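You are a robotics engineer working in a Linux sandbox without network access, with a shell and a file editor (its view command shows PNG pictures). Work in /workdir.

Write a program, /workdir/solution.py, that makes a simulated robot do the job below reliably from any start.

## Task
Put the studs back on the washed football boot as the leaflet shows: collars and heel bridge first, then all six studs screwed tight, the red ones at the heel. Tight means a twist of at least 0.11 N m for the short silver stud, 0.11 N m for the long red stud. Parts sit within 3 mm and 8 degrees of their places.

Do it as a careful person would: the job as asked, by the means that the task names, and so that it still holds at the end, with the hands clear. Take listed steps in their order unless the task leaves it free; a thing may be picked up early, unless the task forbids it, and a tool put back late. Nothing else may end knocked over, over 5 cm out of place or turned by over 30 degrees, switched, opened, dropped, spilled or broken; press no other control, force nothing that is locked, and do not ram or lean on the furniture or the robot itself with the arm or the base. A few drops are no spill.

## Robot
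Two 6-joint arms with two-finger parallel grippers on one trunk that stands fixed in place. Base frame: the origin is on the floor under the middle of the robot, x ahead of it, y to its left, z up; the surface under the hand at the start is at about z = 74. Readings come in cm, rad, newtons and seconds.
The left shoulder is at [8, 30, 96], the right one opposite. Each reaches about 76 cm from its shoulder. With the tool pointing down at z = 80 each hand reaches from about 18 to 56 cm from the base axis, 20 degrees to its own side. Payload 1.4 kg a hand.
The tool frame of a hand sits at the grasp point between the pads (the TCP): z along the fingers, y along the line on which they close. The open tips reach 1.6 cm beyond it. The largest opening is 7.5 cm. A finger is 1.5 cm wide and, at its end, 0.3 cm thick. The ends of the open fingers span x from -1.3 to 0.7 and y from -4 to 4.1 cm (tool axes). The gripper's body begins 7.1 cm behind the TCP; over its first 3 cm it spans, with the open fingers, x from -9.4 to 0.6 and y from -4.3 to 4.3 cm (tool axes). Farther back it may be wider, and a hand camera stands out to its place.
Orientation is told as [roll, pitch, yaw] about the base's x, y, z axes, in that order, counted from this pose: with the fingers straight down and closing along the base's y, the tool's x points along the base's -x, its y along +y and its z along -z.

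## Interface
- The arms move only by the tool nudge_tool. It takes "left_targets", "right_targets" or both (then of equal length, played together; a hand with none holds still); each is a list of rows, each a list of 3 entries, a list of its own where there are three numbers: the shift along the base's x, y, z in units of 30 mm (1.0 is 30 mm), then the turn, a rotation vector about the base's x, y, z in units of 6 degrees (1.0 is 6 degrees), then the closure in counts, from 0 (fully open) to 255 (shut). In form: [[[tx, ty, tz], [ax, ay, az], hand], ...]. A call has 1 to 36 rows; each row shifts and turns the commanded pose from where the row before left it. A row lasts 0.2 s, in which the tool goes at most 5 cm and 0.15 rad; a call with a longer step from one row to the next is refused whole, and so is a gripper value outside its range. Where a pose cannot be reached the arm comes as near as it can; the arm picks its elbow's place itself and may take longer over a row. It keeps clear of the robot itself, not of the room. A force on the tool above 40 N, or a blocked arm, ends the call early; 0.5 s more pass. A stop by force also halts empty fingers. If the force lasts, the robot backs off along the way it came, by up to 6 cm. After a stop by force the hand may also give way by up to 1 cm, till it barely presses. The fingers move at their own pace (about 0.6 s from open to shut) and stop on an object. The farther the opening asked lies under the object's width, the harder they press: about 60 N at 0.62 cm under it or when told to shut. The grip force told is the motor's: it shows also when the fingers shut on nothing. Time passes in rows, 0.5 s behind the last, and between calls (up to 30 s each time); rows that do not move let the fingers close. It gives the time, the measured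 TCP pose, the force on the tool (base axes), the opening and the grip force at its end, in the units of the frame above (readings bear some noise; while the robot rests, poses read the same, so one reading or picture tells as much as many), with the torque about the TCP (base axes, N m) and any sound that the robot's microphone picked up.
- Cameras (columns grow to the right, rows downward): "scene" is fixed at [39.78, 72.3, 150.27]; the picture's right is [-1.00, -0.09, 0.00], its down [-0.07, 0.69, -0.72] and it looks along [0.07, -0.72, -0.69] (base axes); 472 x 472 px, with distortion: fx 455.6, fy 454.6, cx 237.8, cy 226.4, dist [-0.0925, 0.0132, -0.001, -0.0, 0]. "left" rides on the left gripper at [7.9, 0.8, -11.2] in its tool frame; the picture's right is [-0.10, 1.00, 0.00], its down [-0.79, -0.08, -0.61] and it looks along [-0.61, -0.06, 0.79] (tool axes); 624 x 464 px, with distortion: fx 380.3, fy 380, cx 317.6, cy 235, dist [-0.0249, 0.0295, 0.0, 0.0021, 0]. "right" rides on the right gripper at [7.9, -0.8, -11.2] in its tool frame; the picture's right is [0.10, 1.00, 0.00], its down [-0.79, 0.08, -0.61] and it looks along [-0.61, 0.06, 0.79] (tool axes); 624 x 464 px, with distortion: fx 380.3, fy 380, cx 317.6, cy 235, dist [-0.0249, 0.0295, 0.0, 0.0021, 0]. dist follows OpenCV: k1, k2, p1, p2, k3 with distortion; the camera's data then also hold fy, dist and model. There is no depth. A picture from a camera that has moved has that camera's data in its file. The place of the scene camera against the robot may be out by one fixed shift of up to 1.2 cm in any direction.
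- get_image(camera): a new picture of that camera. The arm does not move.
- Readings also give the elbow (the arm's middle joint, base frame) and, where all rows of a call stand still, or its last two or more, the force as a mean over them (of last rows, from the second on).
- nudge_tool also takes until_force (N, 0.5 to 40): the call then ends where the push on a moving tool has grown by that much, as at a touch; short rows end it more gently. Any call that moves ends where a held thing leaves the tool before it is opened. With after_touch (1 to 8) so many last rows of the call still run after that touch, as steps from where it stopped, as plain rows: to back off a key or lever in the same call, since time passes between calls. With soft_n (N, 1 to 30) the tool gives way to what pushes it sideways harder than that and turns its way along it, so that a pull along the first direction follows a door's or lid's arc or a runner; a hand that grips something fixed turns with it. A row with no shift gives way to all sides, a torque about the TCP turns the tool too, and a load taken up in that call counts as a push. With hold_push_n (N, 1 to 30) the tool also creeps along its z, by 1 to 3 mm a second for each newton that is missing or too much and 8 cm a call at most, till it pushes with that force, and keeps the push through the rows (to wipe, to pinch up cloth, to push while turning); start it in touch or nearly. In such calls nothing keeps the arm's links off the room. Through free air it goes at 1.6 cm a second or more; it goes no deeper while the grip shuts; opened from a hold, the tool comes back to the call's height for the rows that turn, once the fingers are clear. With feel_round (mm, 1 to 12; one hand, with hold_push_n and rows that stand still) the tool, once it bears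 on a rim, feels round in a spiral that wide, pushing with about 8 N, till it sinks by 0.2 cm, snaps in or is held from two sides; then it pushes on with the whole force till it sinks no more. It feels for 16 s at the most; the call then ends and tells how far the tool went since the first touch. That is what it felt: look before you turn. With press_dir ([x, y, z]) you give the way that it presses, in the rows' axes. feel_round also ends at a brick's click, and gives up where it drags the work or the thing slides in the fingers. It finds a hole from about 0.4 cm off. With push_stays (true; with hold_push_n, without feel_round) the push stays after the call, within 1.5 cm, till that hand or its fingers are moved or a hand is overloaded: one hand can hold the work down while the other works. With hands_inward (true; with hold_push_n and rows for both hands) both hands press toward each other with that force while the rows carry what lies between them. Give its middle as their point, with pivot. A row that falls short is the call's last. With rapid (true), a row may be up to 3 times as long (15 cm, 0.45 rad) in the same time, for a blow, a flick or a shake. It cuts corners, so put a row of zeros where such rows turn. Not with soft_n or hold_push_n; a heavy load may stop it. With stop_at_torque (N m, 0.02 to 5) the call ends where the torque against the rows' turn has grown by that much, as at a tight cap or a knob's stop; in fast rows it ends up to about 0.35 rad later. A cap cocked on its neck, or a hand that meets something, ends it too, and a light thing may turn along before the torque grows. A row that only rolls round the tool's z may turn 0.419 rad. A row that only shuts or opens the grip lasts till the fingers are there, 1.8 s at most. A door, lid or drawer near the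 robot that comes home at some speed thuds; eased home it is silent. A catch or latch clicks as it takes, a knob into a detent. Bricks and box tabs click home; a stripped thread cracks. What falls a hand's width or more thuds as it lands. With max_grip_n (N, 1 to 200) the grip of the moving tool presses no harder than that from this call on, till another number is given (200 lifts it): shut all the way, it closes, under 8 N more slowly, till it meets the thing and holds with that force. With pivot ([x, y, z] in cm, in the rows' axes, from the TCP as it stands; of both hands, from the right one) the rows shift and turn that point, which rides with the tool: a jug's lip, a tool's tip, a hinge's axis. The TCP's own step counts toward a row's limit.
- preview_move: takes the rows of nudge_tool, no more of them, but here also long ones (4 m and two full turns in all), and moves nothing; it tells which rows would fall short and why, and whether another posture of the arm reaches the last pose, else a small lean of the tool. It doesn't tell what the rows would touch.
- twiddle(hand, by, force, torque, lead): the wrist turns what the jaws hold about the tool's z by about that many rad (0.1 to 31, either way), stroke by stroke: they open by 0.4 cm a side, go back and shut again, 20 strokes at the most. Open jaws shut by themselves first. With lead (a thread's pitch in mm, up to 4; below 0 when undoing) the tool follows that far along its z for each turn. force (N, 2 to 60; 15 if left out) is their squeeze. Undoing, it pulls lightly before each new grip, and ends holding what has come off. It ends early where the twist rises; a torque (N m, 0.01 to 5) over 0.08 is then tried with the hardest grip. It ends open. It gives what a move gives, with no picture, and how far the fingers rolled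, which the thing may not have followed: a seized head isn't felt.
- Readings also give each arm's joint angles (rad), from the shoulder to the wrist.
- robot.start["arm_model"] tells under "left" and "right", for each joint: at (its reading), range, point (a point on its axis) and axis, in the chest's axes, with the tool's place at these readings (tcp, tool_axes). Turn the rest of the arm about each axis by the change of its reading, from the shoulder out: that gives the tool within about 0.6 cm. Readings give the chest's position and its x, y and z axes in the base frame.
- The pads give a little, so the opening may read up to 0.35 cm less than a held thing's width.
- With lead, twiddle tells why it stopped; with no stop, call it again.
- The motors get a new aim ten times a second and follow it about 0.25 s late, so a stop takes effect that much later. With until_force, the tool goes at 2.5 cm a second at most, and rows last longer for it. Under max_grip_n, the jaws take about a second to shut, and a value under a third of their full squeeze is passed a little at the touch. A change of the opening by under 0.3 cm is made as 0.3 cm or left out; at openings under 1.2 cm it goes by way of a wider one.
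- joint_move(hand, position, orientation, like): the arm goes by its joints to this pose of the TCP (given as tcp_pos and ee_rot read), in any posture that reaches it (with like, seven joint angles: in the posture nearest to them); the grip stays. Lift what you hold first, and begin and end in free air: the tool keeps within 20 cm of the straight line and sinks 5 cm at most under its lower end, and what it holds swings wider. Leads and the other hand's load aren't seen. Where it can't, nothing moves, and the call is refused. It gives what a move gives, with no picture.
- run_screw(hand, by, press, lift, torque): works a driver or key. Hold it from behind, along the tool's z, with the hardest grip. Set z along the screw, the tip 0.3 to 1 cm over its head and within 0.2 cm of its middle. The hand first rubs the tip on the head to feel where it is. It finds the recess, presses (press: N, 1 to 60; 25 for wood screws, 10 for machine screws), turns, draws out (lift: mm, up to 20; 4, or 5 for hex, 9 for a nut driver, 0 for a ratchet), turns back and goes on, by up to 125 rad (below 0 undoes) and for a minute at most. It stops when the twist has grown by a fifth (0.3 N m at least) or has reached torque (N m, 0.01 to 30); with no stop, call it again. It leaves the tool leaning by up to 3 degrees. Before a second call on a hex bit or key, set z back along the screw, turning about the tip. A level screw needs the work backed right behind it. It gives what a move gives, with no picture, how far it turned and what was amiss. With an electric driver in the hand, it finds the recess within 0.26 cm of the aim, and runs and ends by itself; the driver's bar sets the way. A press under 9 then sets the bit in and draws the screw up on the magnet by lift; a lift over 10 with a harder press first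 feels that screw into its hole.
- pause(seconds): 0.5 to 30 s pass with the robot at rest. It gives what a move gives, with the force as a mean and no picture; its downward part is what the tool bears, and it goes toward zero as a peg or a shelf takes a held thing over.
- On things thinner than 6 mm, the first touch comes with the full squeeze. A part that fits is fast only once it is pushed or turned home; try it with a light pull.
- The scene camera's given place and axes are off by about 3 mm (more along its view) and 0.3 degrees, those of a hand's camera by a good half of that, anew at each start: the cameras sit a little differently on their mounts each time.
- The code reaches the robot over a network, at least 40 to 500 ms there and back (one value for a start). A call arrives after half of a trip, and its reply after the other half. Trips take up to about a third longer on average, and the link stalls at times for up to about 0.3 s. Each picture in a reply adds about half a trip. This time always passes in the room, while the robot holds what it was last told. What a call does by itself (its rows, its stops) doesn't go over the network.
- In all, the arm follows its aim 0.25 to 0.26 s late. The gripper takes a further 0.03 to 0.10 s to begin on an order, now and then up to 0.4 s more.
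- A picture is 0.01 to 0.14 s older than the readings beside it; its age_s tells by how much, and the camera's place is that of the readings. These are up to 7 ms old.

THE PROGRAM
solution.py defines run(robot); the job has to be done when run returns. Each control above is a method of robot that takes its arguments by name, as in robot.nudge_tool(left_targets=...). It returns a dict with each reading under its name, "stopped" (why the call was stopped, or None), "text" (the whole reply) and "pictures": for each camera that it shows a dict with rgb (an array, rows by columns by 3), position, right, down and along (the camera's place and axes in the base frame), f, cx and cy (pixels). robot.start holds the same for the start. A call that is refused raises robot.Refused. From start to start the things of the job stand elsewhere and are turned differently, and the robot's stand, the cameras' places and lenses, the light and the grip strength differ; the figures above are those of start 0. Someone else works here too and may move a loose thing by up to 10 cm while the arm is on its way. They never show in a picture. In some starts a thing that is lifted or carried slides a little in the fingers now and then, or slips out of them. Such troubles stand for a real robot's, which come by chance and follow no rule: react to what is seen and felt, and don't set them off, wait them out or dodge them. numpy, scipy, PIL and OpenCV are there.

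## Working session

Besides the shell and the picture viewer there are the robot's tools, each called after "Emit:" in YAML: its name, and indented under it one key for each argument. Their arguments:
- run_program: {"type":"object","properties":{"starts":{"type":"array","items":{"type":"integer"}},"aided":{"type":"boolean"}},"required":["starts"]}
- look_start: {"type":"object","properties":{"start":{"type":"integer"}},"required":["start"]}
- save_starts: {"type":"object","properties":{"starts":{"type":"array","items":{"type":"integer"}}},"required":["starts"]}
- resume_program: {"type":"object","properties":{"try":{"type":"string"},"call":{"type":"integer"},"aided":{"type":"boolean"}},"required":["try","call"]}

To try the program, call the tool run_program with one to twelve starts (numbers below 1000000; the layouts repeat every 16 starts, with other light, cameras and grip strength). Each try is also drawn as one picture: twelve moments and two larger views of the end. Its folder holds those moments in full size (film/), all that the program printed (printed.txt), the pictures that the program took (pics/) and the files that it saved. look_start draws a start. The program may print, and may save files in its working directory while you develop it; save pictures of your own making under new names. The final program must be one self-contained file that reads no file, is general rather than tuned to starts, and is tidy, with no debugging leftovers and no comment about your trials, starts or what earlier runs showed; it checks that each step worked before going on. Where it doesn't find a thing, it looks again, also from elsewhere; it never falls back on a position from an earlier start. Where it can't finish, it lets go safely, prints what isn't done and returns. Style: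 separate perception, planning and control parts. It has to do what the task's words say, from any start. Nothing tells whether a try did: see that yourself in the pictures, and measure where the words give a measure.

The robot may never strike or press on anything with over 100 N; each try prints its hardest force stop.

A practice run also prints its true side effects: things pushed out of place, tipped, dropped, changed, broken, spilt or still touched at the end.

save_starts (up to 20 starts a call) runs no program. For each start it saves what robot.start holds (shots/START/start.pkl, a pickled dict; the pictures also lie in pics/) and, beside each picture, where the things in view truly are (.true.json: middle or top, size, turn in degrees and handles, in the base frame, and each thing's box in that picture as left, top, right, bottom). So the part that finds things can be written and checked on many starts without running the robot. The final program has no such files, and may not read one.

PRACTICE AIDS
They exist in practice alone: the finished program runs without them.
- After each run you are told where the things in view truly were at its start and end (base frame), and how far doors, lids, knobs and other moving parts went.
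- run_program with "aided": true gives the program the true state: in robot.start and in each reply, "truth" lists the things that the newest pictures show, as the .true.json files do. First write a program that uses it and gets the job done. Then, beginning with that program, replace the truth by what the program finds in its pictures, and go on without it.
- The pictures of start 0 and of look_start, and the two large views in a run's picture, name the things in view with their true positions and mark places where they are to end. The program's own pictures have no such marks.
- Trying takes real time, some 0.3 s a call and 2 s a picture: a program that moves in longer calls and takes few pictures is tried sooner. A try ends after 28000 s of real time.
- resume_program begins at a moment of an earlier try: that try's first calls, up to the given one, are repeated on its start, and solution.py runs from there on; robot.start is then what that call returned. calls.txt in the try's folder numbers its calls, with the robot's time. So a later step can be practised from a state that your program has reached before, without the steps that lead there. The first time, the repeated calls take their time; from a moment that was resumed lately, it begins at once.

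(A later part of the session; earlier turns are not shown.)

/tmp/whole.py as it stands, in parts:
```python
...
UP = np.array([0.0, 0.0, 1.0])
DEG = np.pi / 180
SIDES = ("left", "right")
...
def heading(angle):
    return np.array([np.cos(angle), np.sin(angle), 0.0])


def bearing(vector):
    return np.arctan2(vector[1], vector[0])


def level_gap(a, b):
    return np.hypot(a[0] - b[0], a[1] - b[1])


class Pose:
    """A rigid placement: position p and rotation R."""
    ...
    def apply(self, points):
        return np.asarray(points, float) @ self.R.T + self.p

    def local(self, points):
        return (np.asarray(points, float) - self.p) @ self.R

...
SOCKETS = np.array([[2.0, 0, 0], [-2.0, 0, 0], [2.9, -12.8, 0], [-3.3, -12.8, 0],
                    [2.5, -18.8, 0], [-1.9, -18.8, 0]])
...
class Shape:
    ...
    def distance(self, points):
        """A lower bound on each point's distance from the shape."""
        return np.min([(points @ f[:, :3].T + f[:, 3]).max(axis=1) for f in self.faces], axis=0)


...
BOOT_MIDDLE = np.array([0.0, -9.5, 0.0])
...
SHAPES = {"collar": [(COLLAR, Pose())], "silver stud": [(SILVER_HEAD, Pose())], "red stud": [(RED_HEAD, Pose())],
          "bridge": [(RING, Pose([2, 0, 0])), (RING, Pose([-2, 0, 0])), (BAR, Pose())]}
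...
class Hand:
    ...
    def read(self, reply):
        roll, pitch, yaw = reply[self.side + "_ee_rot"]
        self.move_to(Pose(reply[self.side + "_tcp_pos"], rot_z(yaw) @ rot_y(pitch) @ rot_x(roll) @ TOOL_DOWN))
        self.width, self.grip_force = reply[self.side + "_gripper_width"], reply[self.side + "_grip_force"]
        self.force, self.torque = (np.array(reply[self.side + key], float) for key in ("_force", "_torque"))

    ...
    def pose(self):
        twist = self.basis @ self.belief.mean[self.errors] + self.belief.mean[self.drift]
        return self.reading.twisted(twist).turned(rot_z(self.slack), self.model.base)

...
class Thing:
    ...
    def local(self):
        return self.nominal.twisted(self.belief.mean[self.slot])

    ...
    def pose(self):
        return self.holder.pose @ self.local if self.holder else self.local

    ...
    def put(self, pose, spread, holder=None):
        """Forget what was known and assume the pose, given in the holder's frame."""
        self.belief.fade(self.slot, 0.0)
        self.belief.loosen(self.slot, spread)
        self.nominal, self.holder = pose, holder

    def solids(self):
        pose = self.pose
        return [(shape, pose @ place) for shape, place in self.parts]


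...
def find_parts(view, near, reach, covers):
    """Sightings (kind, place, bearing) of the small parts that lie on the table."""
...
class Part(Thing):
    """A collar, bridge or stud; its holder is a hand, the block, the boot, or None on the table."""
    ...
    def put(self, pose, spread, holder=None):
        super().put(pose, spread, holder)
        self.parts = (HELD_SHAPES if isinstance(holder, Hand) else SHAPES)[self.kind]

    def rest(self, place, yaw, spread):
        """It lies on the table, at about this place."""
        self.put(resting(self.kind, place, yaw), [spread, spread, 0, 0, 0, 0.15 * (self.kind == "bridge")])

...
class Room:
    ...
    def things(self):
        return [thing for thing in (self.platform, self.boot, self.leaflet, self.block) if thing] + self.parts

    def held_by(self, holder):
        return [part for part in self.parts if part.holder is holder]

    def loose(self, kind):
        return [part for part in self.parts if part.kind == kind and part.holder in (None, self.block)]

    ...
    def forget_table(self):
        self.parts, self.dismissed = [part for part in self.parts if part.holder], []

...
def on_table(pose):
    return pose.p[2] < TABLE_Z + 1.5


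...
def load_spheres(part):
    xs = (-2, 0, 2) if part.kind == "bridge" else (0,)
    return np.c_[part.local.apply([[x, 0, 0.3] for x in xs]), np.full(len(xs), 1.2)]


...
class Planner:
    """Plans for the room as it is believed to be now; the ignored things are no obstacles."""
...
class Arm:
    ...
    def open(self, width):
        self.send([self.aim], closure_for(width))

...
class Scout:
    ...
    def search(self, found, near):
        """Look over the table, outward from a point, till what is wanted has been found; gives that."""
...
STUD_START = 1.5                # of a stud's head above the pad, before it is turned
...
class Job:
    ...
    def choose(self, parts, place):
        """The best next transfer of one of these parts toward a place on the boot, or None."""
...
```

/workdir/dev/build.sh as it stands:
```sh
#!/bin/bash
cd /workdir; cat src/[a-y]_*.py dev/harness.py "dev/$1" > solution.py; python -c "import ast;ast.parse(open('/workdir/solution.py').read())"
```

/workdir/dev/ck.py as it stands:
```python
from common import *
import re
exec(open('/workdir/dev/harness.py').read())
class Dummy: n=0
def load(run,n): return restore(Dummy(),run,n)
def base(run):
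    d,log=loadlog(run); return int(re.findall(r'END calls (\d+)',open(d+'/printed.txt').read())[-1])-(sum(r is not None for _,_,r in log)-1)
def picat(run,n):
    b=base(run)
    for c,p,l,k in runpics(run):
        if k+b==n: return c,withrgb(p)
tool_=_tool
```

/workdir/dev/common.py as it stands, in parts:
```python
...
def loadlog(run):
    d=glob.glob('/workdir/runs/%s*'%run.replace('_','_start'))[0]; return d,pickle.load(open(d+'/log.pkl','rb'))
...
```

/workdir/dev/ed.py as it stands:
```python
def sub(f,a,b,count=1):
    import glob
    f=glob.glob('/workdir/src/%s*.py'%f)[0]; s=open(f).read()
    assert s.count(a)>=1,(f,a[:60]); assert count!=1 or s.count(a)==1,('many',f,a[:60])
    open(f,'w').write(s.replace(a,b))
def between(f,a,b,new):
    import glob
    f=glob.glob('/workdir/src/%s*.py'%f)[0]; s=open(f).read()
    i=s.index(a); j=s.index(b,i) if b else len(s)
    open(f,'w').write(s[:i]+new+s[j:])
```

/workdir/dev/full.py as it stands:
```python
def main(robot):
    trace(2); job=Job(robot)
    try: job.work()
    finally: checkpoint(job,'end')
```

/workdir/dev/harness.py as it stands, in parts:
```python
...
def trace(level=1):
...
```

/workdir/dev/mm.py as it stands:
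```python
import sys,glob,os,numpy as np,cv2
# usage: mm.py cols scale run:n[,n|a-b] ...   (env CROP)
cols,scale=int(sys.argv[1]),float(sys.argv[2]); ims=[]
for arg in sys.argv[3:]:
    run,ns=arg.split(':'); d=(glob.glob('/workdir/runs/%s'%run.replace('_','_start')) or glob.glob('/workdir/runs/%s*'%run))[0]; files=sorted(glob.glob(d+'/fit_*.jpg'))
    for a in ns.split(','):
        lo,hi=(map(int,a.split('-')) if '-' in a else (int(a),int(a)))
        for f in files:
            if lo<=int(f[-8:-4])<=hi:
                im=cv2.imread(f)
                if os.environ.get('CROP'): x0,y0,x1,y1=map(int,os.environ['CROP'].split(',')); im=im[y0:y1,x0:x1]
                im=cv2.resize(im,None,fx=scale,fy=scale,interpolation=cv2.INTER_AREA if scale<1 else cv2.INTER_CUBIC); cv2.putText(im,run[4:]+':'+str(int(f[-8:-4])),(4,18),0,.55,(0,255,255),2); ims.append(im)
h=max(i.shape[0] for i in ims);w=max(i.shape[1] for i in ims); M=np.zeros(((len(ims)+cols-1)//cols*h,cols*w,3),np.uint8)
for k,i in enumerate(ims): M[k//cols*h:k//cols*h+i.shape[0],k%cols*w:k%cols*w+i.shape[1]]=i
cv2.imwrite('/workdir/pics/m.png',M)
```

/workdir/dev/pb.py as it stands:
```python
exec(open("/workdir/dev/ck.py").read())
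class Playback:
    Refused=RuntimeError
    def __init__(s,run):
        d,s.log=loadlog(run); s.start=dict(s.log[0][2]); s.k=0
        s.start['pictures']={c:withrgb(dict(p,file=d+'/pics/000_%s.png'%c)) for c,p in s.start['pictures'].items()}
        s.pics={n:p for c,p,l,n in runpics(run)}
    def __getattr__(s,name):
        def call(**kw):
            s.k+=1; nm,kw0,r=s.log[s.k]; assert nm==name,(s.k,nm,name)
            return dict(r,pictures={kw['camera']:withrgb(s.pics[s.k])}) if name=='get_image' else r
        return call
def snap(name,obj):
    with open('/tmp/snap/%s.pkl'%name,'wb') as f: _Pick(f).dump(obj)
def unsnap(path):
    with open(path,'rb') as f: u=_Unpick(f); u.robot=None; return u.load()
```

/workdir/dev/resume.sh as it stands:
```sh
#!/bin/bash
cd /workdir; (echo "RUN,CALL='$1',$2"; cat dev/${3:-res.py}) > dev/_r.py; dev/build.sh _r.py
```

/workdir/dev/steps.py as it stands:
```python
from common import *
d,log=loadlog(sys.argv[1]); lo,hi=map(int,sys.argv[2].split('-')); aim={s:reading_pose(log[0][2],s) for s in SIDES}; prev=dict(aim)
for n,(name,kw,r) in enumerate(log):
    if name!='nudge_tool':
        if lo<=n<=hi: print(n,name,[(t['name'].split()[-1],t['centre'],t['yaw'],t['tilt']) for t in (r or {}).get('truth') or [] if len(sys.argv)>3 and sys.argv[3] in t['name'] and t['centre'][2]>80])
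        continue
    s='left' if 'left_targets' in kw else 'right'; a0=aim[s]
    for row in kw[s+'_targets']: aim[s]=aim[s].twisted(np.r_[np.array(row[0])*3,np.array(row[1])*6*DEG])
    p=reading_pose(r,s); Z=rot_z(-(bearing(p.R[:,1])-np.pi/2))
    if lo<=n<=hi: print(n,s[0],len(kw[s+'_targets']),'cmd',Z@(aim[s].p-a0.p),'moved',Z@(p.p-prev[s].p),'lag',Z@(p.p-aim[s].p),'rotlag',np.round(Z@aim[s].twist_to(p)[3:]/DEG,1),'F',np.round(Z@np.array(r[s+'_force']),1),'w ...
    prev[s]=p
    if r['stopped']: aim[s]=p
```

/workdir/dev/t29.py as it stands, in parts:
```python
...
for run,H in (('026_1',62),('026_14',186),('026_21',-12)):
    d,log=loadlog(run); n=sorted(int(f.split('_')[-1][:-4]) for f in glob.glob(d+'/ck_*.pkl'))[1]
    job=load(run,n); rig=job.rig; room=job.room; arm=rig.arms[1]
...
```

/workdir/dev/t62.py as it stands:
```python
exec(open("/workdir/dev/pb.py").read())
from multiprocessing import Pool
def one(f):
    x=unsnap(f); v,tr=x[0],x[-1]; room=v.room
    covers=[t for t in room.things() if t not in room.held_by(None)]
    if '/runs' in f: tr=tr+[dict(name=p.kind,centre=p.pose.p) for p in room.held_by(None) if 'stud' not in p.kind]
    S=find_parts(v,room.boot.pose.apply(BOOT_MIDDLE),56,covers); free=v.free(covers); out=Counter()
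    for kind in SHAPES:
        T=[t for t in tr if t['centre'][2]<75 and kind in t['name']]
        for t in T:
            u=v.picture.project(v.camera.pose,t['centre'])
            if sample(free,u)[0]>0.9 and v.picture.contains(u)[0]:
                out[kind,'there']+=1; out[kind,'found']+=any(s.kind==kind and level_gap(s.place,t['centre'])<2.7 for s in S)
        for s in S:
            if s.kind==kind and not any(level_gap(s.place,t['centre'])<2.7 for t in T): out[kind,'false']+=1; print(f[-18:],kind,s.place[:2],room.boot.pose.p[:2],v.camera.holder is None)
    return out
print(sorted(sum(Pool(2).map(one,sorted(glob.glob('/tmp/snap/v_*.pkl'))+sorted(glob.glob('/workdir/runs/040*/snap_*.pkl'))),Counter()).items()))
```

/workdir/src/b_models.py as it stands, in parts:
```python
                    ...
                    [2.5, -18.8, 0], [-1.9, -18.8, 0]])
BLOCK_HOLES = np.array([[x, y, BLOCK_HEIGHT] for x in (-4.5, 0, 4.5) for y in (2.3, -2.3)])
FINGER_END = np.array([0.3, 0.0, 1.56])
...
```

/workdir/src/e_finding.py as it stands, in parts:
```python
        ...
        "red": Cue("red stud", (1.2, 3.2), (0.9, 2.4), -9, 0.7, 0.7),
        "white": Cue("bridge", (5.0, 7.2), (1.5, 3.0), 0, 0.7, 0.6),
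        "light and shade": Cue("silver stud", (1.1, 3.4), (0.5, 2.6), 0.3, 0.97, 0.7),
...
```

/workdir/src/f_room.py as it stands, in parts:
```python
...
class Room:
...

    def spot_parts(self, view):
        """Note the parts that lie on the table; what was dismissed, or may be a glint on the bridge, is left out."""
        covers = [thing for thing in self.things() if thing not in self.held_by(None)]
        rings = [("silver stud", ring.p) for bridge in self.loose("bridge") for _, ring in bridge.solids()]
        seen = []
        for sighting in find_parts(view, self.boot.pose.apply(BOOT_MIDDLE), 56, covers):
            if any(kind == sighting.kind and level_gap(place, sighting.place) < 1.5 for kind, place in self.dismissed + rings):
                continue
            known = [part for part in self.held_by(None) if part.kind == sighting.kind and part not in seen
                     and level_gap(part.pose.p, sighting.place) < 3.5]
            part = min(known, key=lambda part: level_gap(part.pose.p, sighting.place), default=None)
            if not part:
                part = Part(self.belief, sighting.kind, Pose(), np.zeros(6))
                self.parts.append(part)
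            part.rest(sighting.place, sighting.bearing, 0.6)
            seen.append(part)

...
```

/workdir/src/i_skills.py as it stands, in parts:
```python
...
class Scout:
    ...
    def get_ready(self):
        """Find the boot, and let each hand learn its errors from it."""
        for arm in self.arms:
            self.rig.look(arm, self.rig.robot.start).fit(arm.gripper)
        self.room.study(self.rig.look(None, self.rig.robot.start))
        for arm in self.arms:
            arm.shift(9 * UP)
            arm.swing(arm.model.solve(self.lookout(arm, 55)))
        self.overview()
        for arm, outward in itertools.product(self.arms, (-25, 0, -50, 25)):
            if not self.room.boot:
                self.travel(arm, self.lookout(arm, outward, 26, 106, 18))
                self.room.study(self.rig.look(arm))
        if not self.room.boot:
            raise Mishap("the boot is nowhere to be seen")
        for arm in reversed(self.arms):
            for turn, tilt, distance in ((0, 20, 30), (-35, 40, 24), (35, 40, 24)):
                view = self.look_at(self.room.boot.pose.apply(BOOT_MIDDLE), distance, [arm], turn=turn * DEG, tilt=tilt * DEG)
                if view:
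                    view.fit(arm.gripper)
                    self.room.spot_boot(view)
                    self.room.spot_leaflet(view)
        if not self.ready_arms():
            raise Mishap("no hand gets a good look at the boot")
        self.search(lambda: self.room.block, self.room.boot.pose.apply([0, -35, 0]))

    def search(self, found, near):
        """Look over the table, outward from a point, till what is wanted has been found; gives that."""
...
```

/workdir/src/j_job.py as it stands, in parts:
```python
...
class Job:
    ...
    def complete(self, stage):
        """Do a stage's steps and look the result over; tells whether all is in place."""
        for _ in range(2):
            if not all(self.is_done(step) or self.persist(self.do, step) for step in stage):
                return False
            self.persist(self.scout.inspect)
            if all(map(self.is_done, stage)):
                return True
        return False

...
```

View /workdir/pics/m.png

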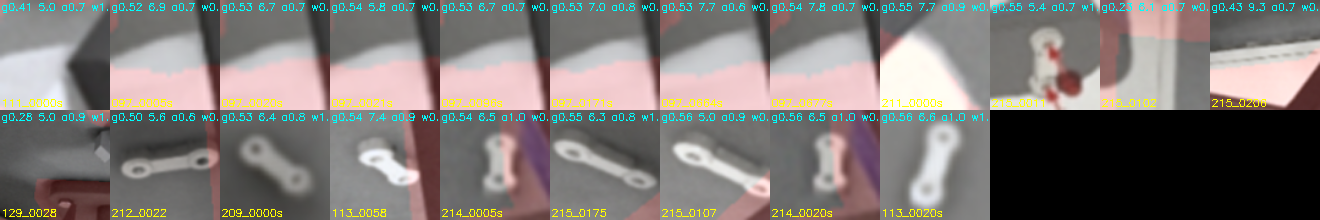

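```bash
cd /workdir/dev; cat > /tmp/e.py <<'E'
from ed import *
sub('e','(1.5, 3.0), 0, 0.7, 0.6)','(1.5, 3.0), 0.45, 0.8, 0.6)')
sub('i','''        self.search(lambda: self.room.block, self.room.boot.pose.apply([0, -35, 0]))
''','''        self.search(lambda: self.room.block, self.room.boot.pose.apply([0, -35, 0]))
        self.room.forget_table()
''')
E
PYTHONPATH=. python /tmp/e.py; OMP_NUM_THREADS=1 python t62.py | grep bridge; ./resume.sh 041_222 723; grep -n "^72[0-9]\|^ *72[0-9]" ../runs/041_start222/calls.txt | cut -c1-120; tail -3 ../runs/041_start222/calls.txt | cut -c1-100
```

```text
/v_031_97_0005.pkl bridge [38.45  0.54] [49.7  22.23] True
/v_031_97_0021.pkl bridge [37.87 -0.71] [48.88 21.82] True
/v_031_97_0096.pkl bridge [37.8  -0.57] [48.76 21.86] True
/v_031_97_0171.pkl bridge [37.31 -0.94] [48.73 21.91] True
/v_031_97_0664.pkl bridge [37.86  1.5 ] [48.86 21.97] True
/v_031_97_0677.pkl bridge [37.8   1.42] [48.84 21.98] True
v_041_209_0022.pkl bridge [74.46 36.66] [48.63 21.44] False
v_041_215_0011.pkl bridge [74.56  3.12] [50.02  1.21] False
[(('bridge', 'false'), 8), (('bridge', 'found'), 133), (('bridge', 'there'), 164), (('collar', 'false'), 4), (('collar', 'found'), 397), (('collar', 'there'), 467), (('red stud', 'false'), 1), (('silver stud', 'false'), 13), (('silver stud', 'found'), 219), (('silver stud', 'there'), 268)]
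720:720 1259.6 s nudge_tool
721:721 1261.8 s nudge_tool
722:722 1266.5 s nudge_tool
723:723 1266.7 s get_image
724:724 1268.0 s get_image
725:725 1273.0 s nudge_tool
726:726 1273.2 s get_image
727:727 1275.6 s nudge_tool
728:728 1275.9 s get_image
729:729 1277.9 s nudge_tool
960 1748.9 s nudge_tool
961 1752.7 s nudge_tool
962 1752.9 s get_image
```

```bash
cd /workdir/dev; cat > /tmp/e.py <<'E'
from ed import *
sub('i','''        self.room.forget_table()
''','')
sub('j','''        for _ in range(2):
            if not all(''','''        for _ in range(2):
            self.room.forget_table()
            if not all(''')
between('f','    def spot_parts(self, view):','            known = [part for part in self.held_by(None)','''    def is_plausible(self, sighting):
        """Not where it was dismissed, no glint on the bridge, and of a kind that the boot still lacks."""
        rings = [("silver stud", ring.p) for bridge in self.loose("bridge") for _, ring in bridge.solids()]
        return (sum(part.kind == sighting.kind for part in self.held_by(self.boot)) < KIT[sighting.kind]
                and not any(kind == sighting.kind and level_gap(place, sighting.place) < 1.5 for kind, place in self.dismissed + rings))

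    def spot_parts(self, view):
        """Note the parts that lie on the table."""
        covers = [thing for thing in self.things() if thing not in self.held_by(None)]
        seen = []
        for sighting in filter(self.is_plausible, find_parts(view, self.boot.pose.apply(BOOT_MIDDLE), 56, covers)):
''')
sub('b','''BLOCK_HOLES = ''','''KIT = {"collar": 4, "bridge": 1, "silver stud": 4, "red stud": 2}
BLOCK_HOLES = ''')
E
PYTHONPATH=. python /tmp/e.py; ./resume.sh 041_222 723
```

```text
(no output)
```

Emit:
resume_program:
  try: "041_start222"
  call: 723
  aided: true

```text
start 222: the program ran to its end; ended at 2191 s after 471 calls; force stops 0; side effects: none; picture: runs/042_start222/film.png
truly, at the start (base frame, cm): yellow stud collar middle [41.6, 39.6, 74.5], turned 118.0 degrees; yellow stud collar middle [61.6, 27.4, 74.5], turned -64.0 degrees; yellow stud collar middle [43.0, 49.6, 74.5], turned -170.0 degrees; white heel bridge middle [67.7, 37.2, 74.5], turned -142.0 degrees; short silver stud middle [42.8, -2.7, 76.0], turned -128.0 degrees; short silver stud middle [48.3, -20.0, 74.7], turned -84.0 degrees; short silver stud middle [46.3, -5.4, 76.0], turned -94.0 degrees; short silver stud middle [43.5, -9.1, 76.0], turned -77.0 degrees; long red stud middle [49.8, -8.2, 76.3], turned -60.0 degrees; long red stud middle [47.0, -11.8, 76.3], turned -43.0 degrees; stud block middle [44.9, -7.2, 75.0], turned -128.0 degrees; leaflet middle [80.5, 10.3, 87.3], turned -93.0 degrees
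truly, at the end (base frame, cm): yellow stud collar middle [52.4, 3.0, 89.8], turned 26.0 degrees; yellow stud collar middle [52.8, 9.0, 89.8], turned -143.0 degrees; yellow stud collar middle [46.6, 9.0, 89.8], turned -84.0 degrees; yellow stud collar middle [48.0, 3.0, 89.8], turned 112.0 degrees; white heel bridge middle [50.0, 21.8, 89.8], turned -90.0 degrees; short silver stud middle [48.0, 3.0, 90.3], turned -172.0 degrees; short silver stud middle [46.7, 9.0, 90.3], turned 37.0 degrees; short silver stud middle [52.8, 9.0, 90.3], turned -163.0 degrees; short silver stud middle [52.4, 3.0, 90.3], turned -87.0 degrees; long red stud middle [48.0, 21.8, 90.6], turned -105.0 degrees; long red stud middle [52.0, 21.8, 90.6], turned -42.0 degrees; black drip cup middle [-6.7, -68.3, 75.0], turned 175.0 degrees
END calls 1194 time 2191.4 cpu 31
```

```bash
cd /workdir/dev; grep "choose\|took\|MISHAP\|refit" ../runs/042_start222/trace.txt | head -16 | cut -c1-150; python steps.py 041_214 910-924 | cut -c1-170; python mm.py 3 0.66 041_214:910-916
```

```text
727 choose 0.05 left silver stud [42.29  3.45 74.67] grip [41.22  4.05 75.71] y-22 t50 to [34.41 12.7  74.67]
729  refit True silver stud [42.13  4.21 74.67] h-78
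731  refit True silver stud [42.1   4.21 74.67] h-74
731 choose 0.32 right silver stud [42.1   4.21 74.67] grip [41.39  3.93 75.78] y16 t45 to [34.24  1.36 74.67]
735  refit True silver stud [42.15  4.18 74.67] h-70
738  refit True silver stud [42.13  4.21 74.67] h-70
745 took 2.2 [ 0.01 -0.   -0.06]
760 choose 0.77 left silver stud [34.42  2.05 74.67] grip [34.8   1.39 75.85] y-60 t-10 to [46.09  9.28 90.78]
764  refit True silver stud [34.9   1.93 74.67] h-64
766  refit True silver stud [34.82  1.94 74.67] h-60
766 choose 0.77 left silver stud [34.82  1.94 74.67] grip [35.21  1.27 75.85] y-60 t-10 to [46.1   9.33 90.78]
769  refit True silver stud [34.74  1.94 74.67] h-64
772  refit True silver stud [34.75  1.95 74.67] h-64
775 took 1.46 [ 0.08 -0.   -0.09]
907 choose 1.00 left red stud [ 46.41 -11.53  75.94] grip [ 46.77 -11.8   77.83] y-218 t33 to [51.36 22.1  90.74]
910  refit True red stud [ 46.41 -11.53  75.94] h-218
910 get_image []
911 l 4 cmd [10.76 -0.39 -0.91] moved [10.8  -0.63 -0.82] lag [-0.1  -0.18 -0.13] rotlag [ 0.1  0.5 -0. ] F [-6.3  0.7 -0.9] w 7.5 
912 l 6 cmd [ 6.49  4.35 -8.  ] moved [ 6.68  4.34 -7.65] lag [ 0.09 -0.18  0.22] rotlag [0.1 0.2 0.2] F [ 4.8 -1.4 -0.3] w 3.1 
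913 get_image []
914 l 4 cmd [ 0.03  0.68 -1.81] moved [ 0.06  0.54 -1.74] lag [ 0.12 -0.32  0.29] rotlag [0.4 0.  0.3] F [-0.  -0.7  1.1] w 3.1 
915 l 4 cmd [-0.    0.09 -1.33] moved [-0.05  0.28 -1.39] lag [ 0.08 -0.13  0.23] rotlag [ 0.  -0.   0.3] F [-2.1  0.3  0.9] w 3.1 
916 get_image []
917 l 3 cmd [ 0.02 -0.64 -0.56] moved [ 0.13 -0.38 -0.4 ] lag [0.19 0.12 0.39] rotlag [ 0.  -0.2  0.1] F [-0.5 -0.7  1. ] w 3.1 
918 l 1 cmd [-0.11 -0.23 -0.14] moved [ 0.06 -0.18 -0.01] lag [0.36 0.17 0.51] rotlag [ 0.2 -0.6  0.2] F [ 1.2 -0.2  1.2] w 3.1 
919 l 1 cmd [-0.11 -0.03 -0.08] moved [ 0.04 -0.01 -0.02] lag [0.52 0.18 0.58] rotlag [ 0.2 -1.   0.2] F [2.  0.1 2. ] w 3.1 
920 l 1 cmd [-0.14 -0.02 -0.07] moved [-0.02 -0.01 -0.02] lag [0.64 0.19 0.63] rotlag [ 0.2 -1.5  0.2] F [ 1.6 -0.7  2. ] w 3.1 
921 l 1 cmd [-0.13 -0.01 -0.06] moved [-0.04 -0.06  0.05] lag [0.73 0.14 0.73] rotlag [ 0.3 -1.5  0.2] F [2.4 0.8 0.8] w 3.1 
922 l 1 cmd [0. 0. 0.] moved [ 0.06 -0.07  0.12] lag [0.79 0.07 0.85] rotlag [ 0.2 -1.6  0.4] F [1.9 0.3 1.1] w 0.87 
923 l 1 cmd [0. 0. 0.] moved [-0.1  -0.02 -0.15] lag [0.69 0.06 0.7 ] rotlag [ 0.1 -1.4  0.2] F [ 1.9 -0.2  0. ] w 2.57 
924 l 2 cmd [-0.  0.  3.] moved [-0.82  0.06  1.41] lag [-0.13  0.12 -0.89] rotlag [0.4 0.9 0.2] F [ 0.1 -0.3 -1.7] w 2.57 
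```

View /workdir/pics/m.png

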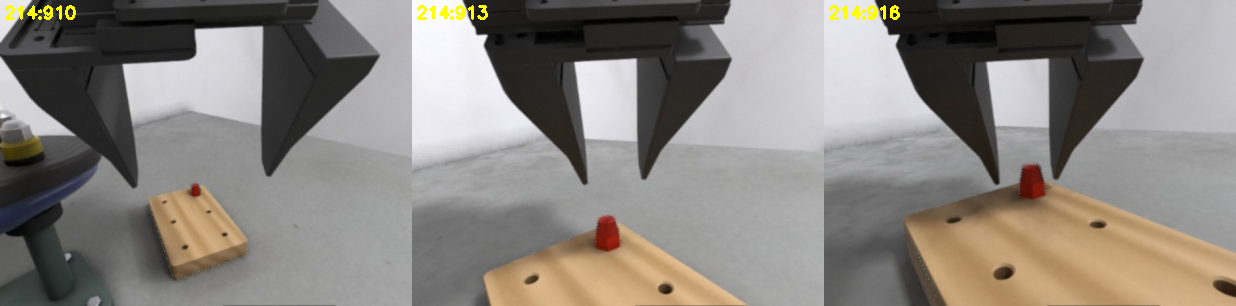

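```bash
cd /workdir/dev; cat > t64.py <<'E'
exec(open("/workdir/dev/pb.py").read())
from multiprocessing import Pool
def one(d):
    run=os.path.basename(d).replace('start',''); cks=sorted(int(f.split('_')[-1][:-4]) for f in glob.glob(d+'/ck_*.pkl'))
    job=load(run,cks[0]); room=job.room; rng=np.random.default_rng(int(run[-3:])); out=[]
    _,log=loadlog(run); shift=None; T={}
    for n,kw,r in log[:cks[0]+1][::-1]:
        for t in (r or {}).get('truth') or []:
            if t['centre'][2]<75 and any(k in t['name'] for k in SHAPES): T.setdefault((t['name'],round(t['centre'][0]),round(t['centre'][1])),t)
    room.forget_table(); parts=[]
    heel=[t for n,kw,r in log[::-1] for t in (r or {}).get('truth') or [] if 'bridge' in t['name'] and t['centre'][2]>85][0]
    shift=(room.boot.pose.p-heel['centre'])*[1,1,0]
    for t in T.values():
        kind=[k for k in ('collar','bridge','silver stud') if k in t['name']][0]
        p=Part(room.belief,kind,Pose(),np.zeros(6)); p.rest(np.array(t['centre'])+shift,(t['yaw']-90)*DEG,.3); room.parts.append(p); parts.append(p)
    for part in parts:
        home=part.pose; others=[p for p in parts if p is not part]
        for k in range({'collar':4}.get(part.kind,14)):
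            for _ in range(50):
                place=home.p+rng.uniform(5,10)*heading(rng.uniform(0,7)); part.rest(place,rng.uniform(0,7),.3)
                sp=load_spheres(part); sp[:,2]=74.6; pl=Planner(room,part)
                g=min(s.distance(q.local(sp[:,:3])).min() for s,q in pl.solids)-1.1
                if g>0.7: break
            goal=Pose([0,0,0]) if part.kind=='bridge' else Pose(SOCKETS[3]+(STUD_START*UP if 'stud' in part.kind else 0))
            keep=room.parts
            if part.kind!='collar': room.parts=[p for p in keep if p.holder or p is part or (part.kind=='bridge' and p.kind!='collar')]
            t=job.choose([part],goal); room.parts=keep
            out.append((run,part.kind,room.boot.pose.local(part.pose.p)[:2],part.pose.p[:2],(bearing(part.pose.R[:,1])/DEG-90),g,t.score if t else -9,t and on_table(t.goal)))
        part.put(home,np.zeros(6))
    return out
R=sum(Pool(2).map(one,sorted(glob.glob('/workdir/runs/041_*')),1),[])
_pickle.dump(R,open('/tmp/t64.pkl','wb'))
for kind in SHAPES:
    A=[r for r in R if r[1]==kind]
    if A: print(kind,len(A),'none',sum(r[6]==-9 for r in A),'low',sum(-9<r[6]<.3 for r in A),'detour',sum(bool(r[7]) for r in A))
for r in R:
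    if r[6]<0: print(r[0],r[1],r[2],r[3],'yaw %.0f gap %.1f score %.2f'%r[4:7])
E
time OMP_NUM_THREADS=1 timeout 570 python t64.py
```

```text
collar 192 none 4 low 6 detour 4
silver stud 42 none 0 low 3 detour 24
bridge 168 none 19 low 7 detour 64
041_208 bridge [26.28 17.39] [82.12 24.16] yaw -25 gap 9.5 score -9.00
041_208 bridge [24.37 12.95] [80.22 19.72] yaw 33 gap 3.7 score -9.00
041_208 bridge [23.82 15.09] [79.67 21.86] yaw 42 gap 5.4 score -9.00
041_208 bridge [22.85 14.81] [78.7  21.57] yaw 33 gap 5.1 score -9.00
041_208 bridge [23.53 16.31] [79.37 23.08] yaw -251 gap 6.5 score -9.00
041_208 bridge [24.46 14.97] [80.31 21.74] yaw -268 gap 5.2 score -9.00
041_208 bridge [24.63 15.04] [80.47 21.81] yaw -29 gap 6.7 score -9.00
041_209 bridge [35.94 16.19] [84.59 37.58] yaw -187 gap 11.9 score -9.00
041_209 bridge [35.09 14.79] [83.73 36.18] yaw 30 gap 10.5 score -9.00
041_209 bridge [29.78 10.94] [78.42 32.34] yaw -179 gap 8.4 score -0.05
041_209 silver stud [  6.4  -23.48] [55.   -2.06] yaw -179 gap 1.0 score -0.38
041_209 silver stud [  5.29 -26.58] [53.89 -5.15] yaw -142 gap 4.3 score -0.25
041_210 bridge [33.39 20.63] [83.13 32.54] yaw -13 gap 11.5 score -9.00
041_210 bridge [30.28 18.34] [80.03 30.25] yaw -268 gap 7.9 score -9.00
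041_210 bridge [27.1  10.07] [76.85 21.98] yaw -184 gap 1.6 score -9.00
041_210 bridge [27.94 11.57] [77.7  23.47] yaw 60 gap 1.6 score -9.00
041_210 bridge [31.91 18.  ] [81.66 29.91] yaw -247 gap 7.6 score -9.00
041_210 bridge [32.46 15.8 ] [82.21 27.71] yaw 37 gap 6.2 score -9.00
041_210 bridge [18.46 12.24] [68.21 24.14] yaw 72 gap 2.7 score -0.05
041_210 bridge [30.4  12.71] [80.15 24.61] yaw -160 gap 3.8 score -9.00
041_210 bridge [35.3  14.18] [85.05 26.09] yaw -157 gap 4.8 score -9.00
041_210 bridge [31.49 14.53] [81.24 26.44] yaw -156 gap 5.4 score -9.00
041_211 collar [10.02 -1.93] [ 60.61 -19.21] yaw 34 gap 3.4 score -9.00
041_211 bridge [5.73 6.84] [ 56.29 -10.45] yaw 20 gap 1.8 score -9.00
041_211 bridge [1.31 6.94] [ 51.88 -10.35] yaw -180 gap 1.5 score -0.05
041_213 bridge [18.7  3. ] [68.15  9.88] yaw 90 gap 1.2 score -0.12
041_213 bridge [ 8.17 -0.35] [57.62  6.53] yaw -92 gap 1.3 score -0.01
041_217 collar [8.93 0.58] [63.55 17.68] yaw -56 gap 2.3 score -9.00
041_217 collar [9.18 0.54] [63.81 17.64] yaw -238 gap 2.6 score -9.00
041_217 bridge [19.48 25.54] [74.09 42.66] yaw -93 gap 13.9 score -0.02
041_222 collar [7.61 0.9 ] [57.34 22.85] yaw -231 gap 1.0 score -9.00
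real	3m11.700s
user	5m53.998s
sys	0m0.285s
```

```bash
cd /workdir/dev; cat > t65.py <<'E'
from common import *
for d in sorted(glob.glob('/workdir/runs/0[234]*_start*')):
    if not os.path.exists(d+'/log.pkl') or not os.path.exists(d+'/trace.txt'): continue
    if os.path.basename(d)[:3] in ('038','040'): continue
    log=pickle.load(open(d+'/log.pkl','rb')); known=[]; tcp=[]
    for n,(name,kw,r) in enumerate(log):
        if r and 'left_tcp_pos' in r: tcp+= [r[s+'_tcp_pos'] for s in SIDES]
        for t in (r or {}).get('truth') or []:
            if t['centre'][2]<75.2 and any(k in t['name'] for k in ('collar','bridge','silver stud','block')):
                c=np.array(t['centre'])
                if not any(k[0]==t['name'] and level_gap(k[1],c)<2.5 for k in known):
                    touched=any(np.linalg.norm(np.array(p)-c)<3.5 for p in tcp)
                    old=[k for k in known if k[0]==t['name'] and level_gap(k[1],c)<10.6 and not any(tt['name']==k[0] and level_gap(tt['centre'],k[1])<1 for tt in r['truth'])]
                    if n>20 and old and not touched:
                        o=min(old,key=lambda k:level_gap(k[1],c))
                        print(os.path.basename(d),n,t['name'][-8:],o[1][:2],'->',c[:2],'d %.1f'%level_gap(o[1],c),'reach %.0f -> %.0f'%tuple(min(level_gap(x,[8,y]) for y in (30,-30)) for x in (o[1],c)),'yaw',o[2],t['yaw'])
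                    known.append((t['name'],c,t['yaw']))
E
python t65.py
```

```text
027_start110 174 l bridge [35.4 12.6] -> [31.1 13.5] d 4.4 reach 32 -> 28 yaw -76.0 -75.0
027_start110 175 l bridge [31.1 13.5] -> [26.7 14.8] d 4.6 reach 28 -> 24 yaw -75.0 -74.0
027_start98 119 d collar [43.4 12.7] -> [41.2  6.8] d 6.3 reach 39 -> 41 yaw 93.0 89.0
029_start101 81 d collar [33.8 23. ] -> [29.1 21. ] d 5.1 reach 27 -> 23 yaw -116.0 -109.0
029_start101 83 d collar [29.1 21. ] -> [25.3 19.3] d 4.2 reach 23 -> 20 yaw -109.0 -111.0
029_start103 177 d collar [ 35.1 -19. ] -> [ 40.9 -19.8] d 5.9 reach 29 -> 34 yaw -141.0 -145.0
030_start103 24 d collar [35.1 13.7] -> [32.1 17.9] d 5.2 reach 32 -> 27 yaw 6.0 25.0
030_start105 23 d collar [52. 31.] -> [48.8 36.7] d 6.5 reach 44 -> 41 yaw -163.0 -163.0
031_start107 156 l bridge [68.3 28.4] -> [62.6 35.4] d 9.0 reach 60 -> 55 yaw -101.0 -107.0
031_start109 127 d collar [43.6 28.3] -> [38.6 23.7] d 6.8 reach 36 -> 31 yaw -114.0 -120.0
031_start113 671 ver stud [50.  -5.5] -> [44.  -4.9] d 6.0 reach 49 -> 44 yaw 152.0 163.0
031_start97 167 l bridge [77.  37.6] -> [71.3 35.1] d 6.2 reach 69 -> 64 yaw -70.0 -70.0
033_start202 24 d collar [44.3  9. ] -> [44.  13.9] d 4.9 reach 42 -> 39 yaw 70.0 72.0
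033_start202 26 d collar [44.  13.9] -> [43.7 18.3] d 4.4 reach 39 -> 38 yaw 72.0 76.0
041_start208 24 d collar [44.5 16.1] -> [38.  12.3] d 7.5 reach 39 -> 35 yaw 145.0 143.0
041_start211 23 d collar [ 34.  -16.4] -> [ 39.4 -15.4] d 5.5 reach 29 -> 35 yaw -95.0 -93.0
041_start211 24 d collar [ 39.4 -15.4] -> [ 43.6 -14.5] d 4.3 reach 35 -> 39 yaw -93.0 -93.0
041_start214 24 d collar [19.6 41. ] -> [21.8 46.2] d 5.6 reach 16 -> 21 yaw 69.0 75.0
041_start214 25 d collar [21.8 46.2] -> [22.9 48.6] d 2.6 reach 21 -> 24 yaw 75.0 75.0
041_start218 60 d collar [54.3 18. ] -> [54.9 26.2] d 8.2 reach 48 -> 47 yaw 164.0 163.0
041_start222 713 ver stud [35.2  0.9] -> [39.9  2.8] d 5.1 reach 40 -> 42 yaw 1.0 11.0
041_start222 714 ver stud [39.9  2.8] -> [42.5  3.8] d 2.8 reach 42 -> 43 yaw 11.0 15.0
```

```bash
cd /workdir/dev; ./build.sh full.py; rm -rf /tmp/src_043; cp -r ../src /tmp/src_043; rm -f /tmp/snap/v_031*
```

```text
(no output)
```

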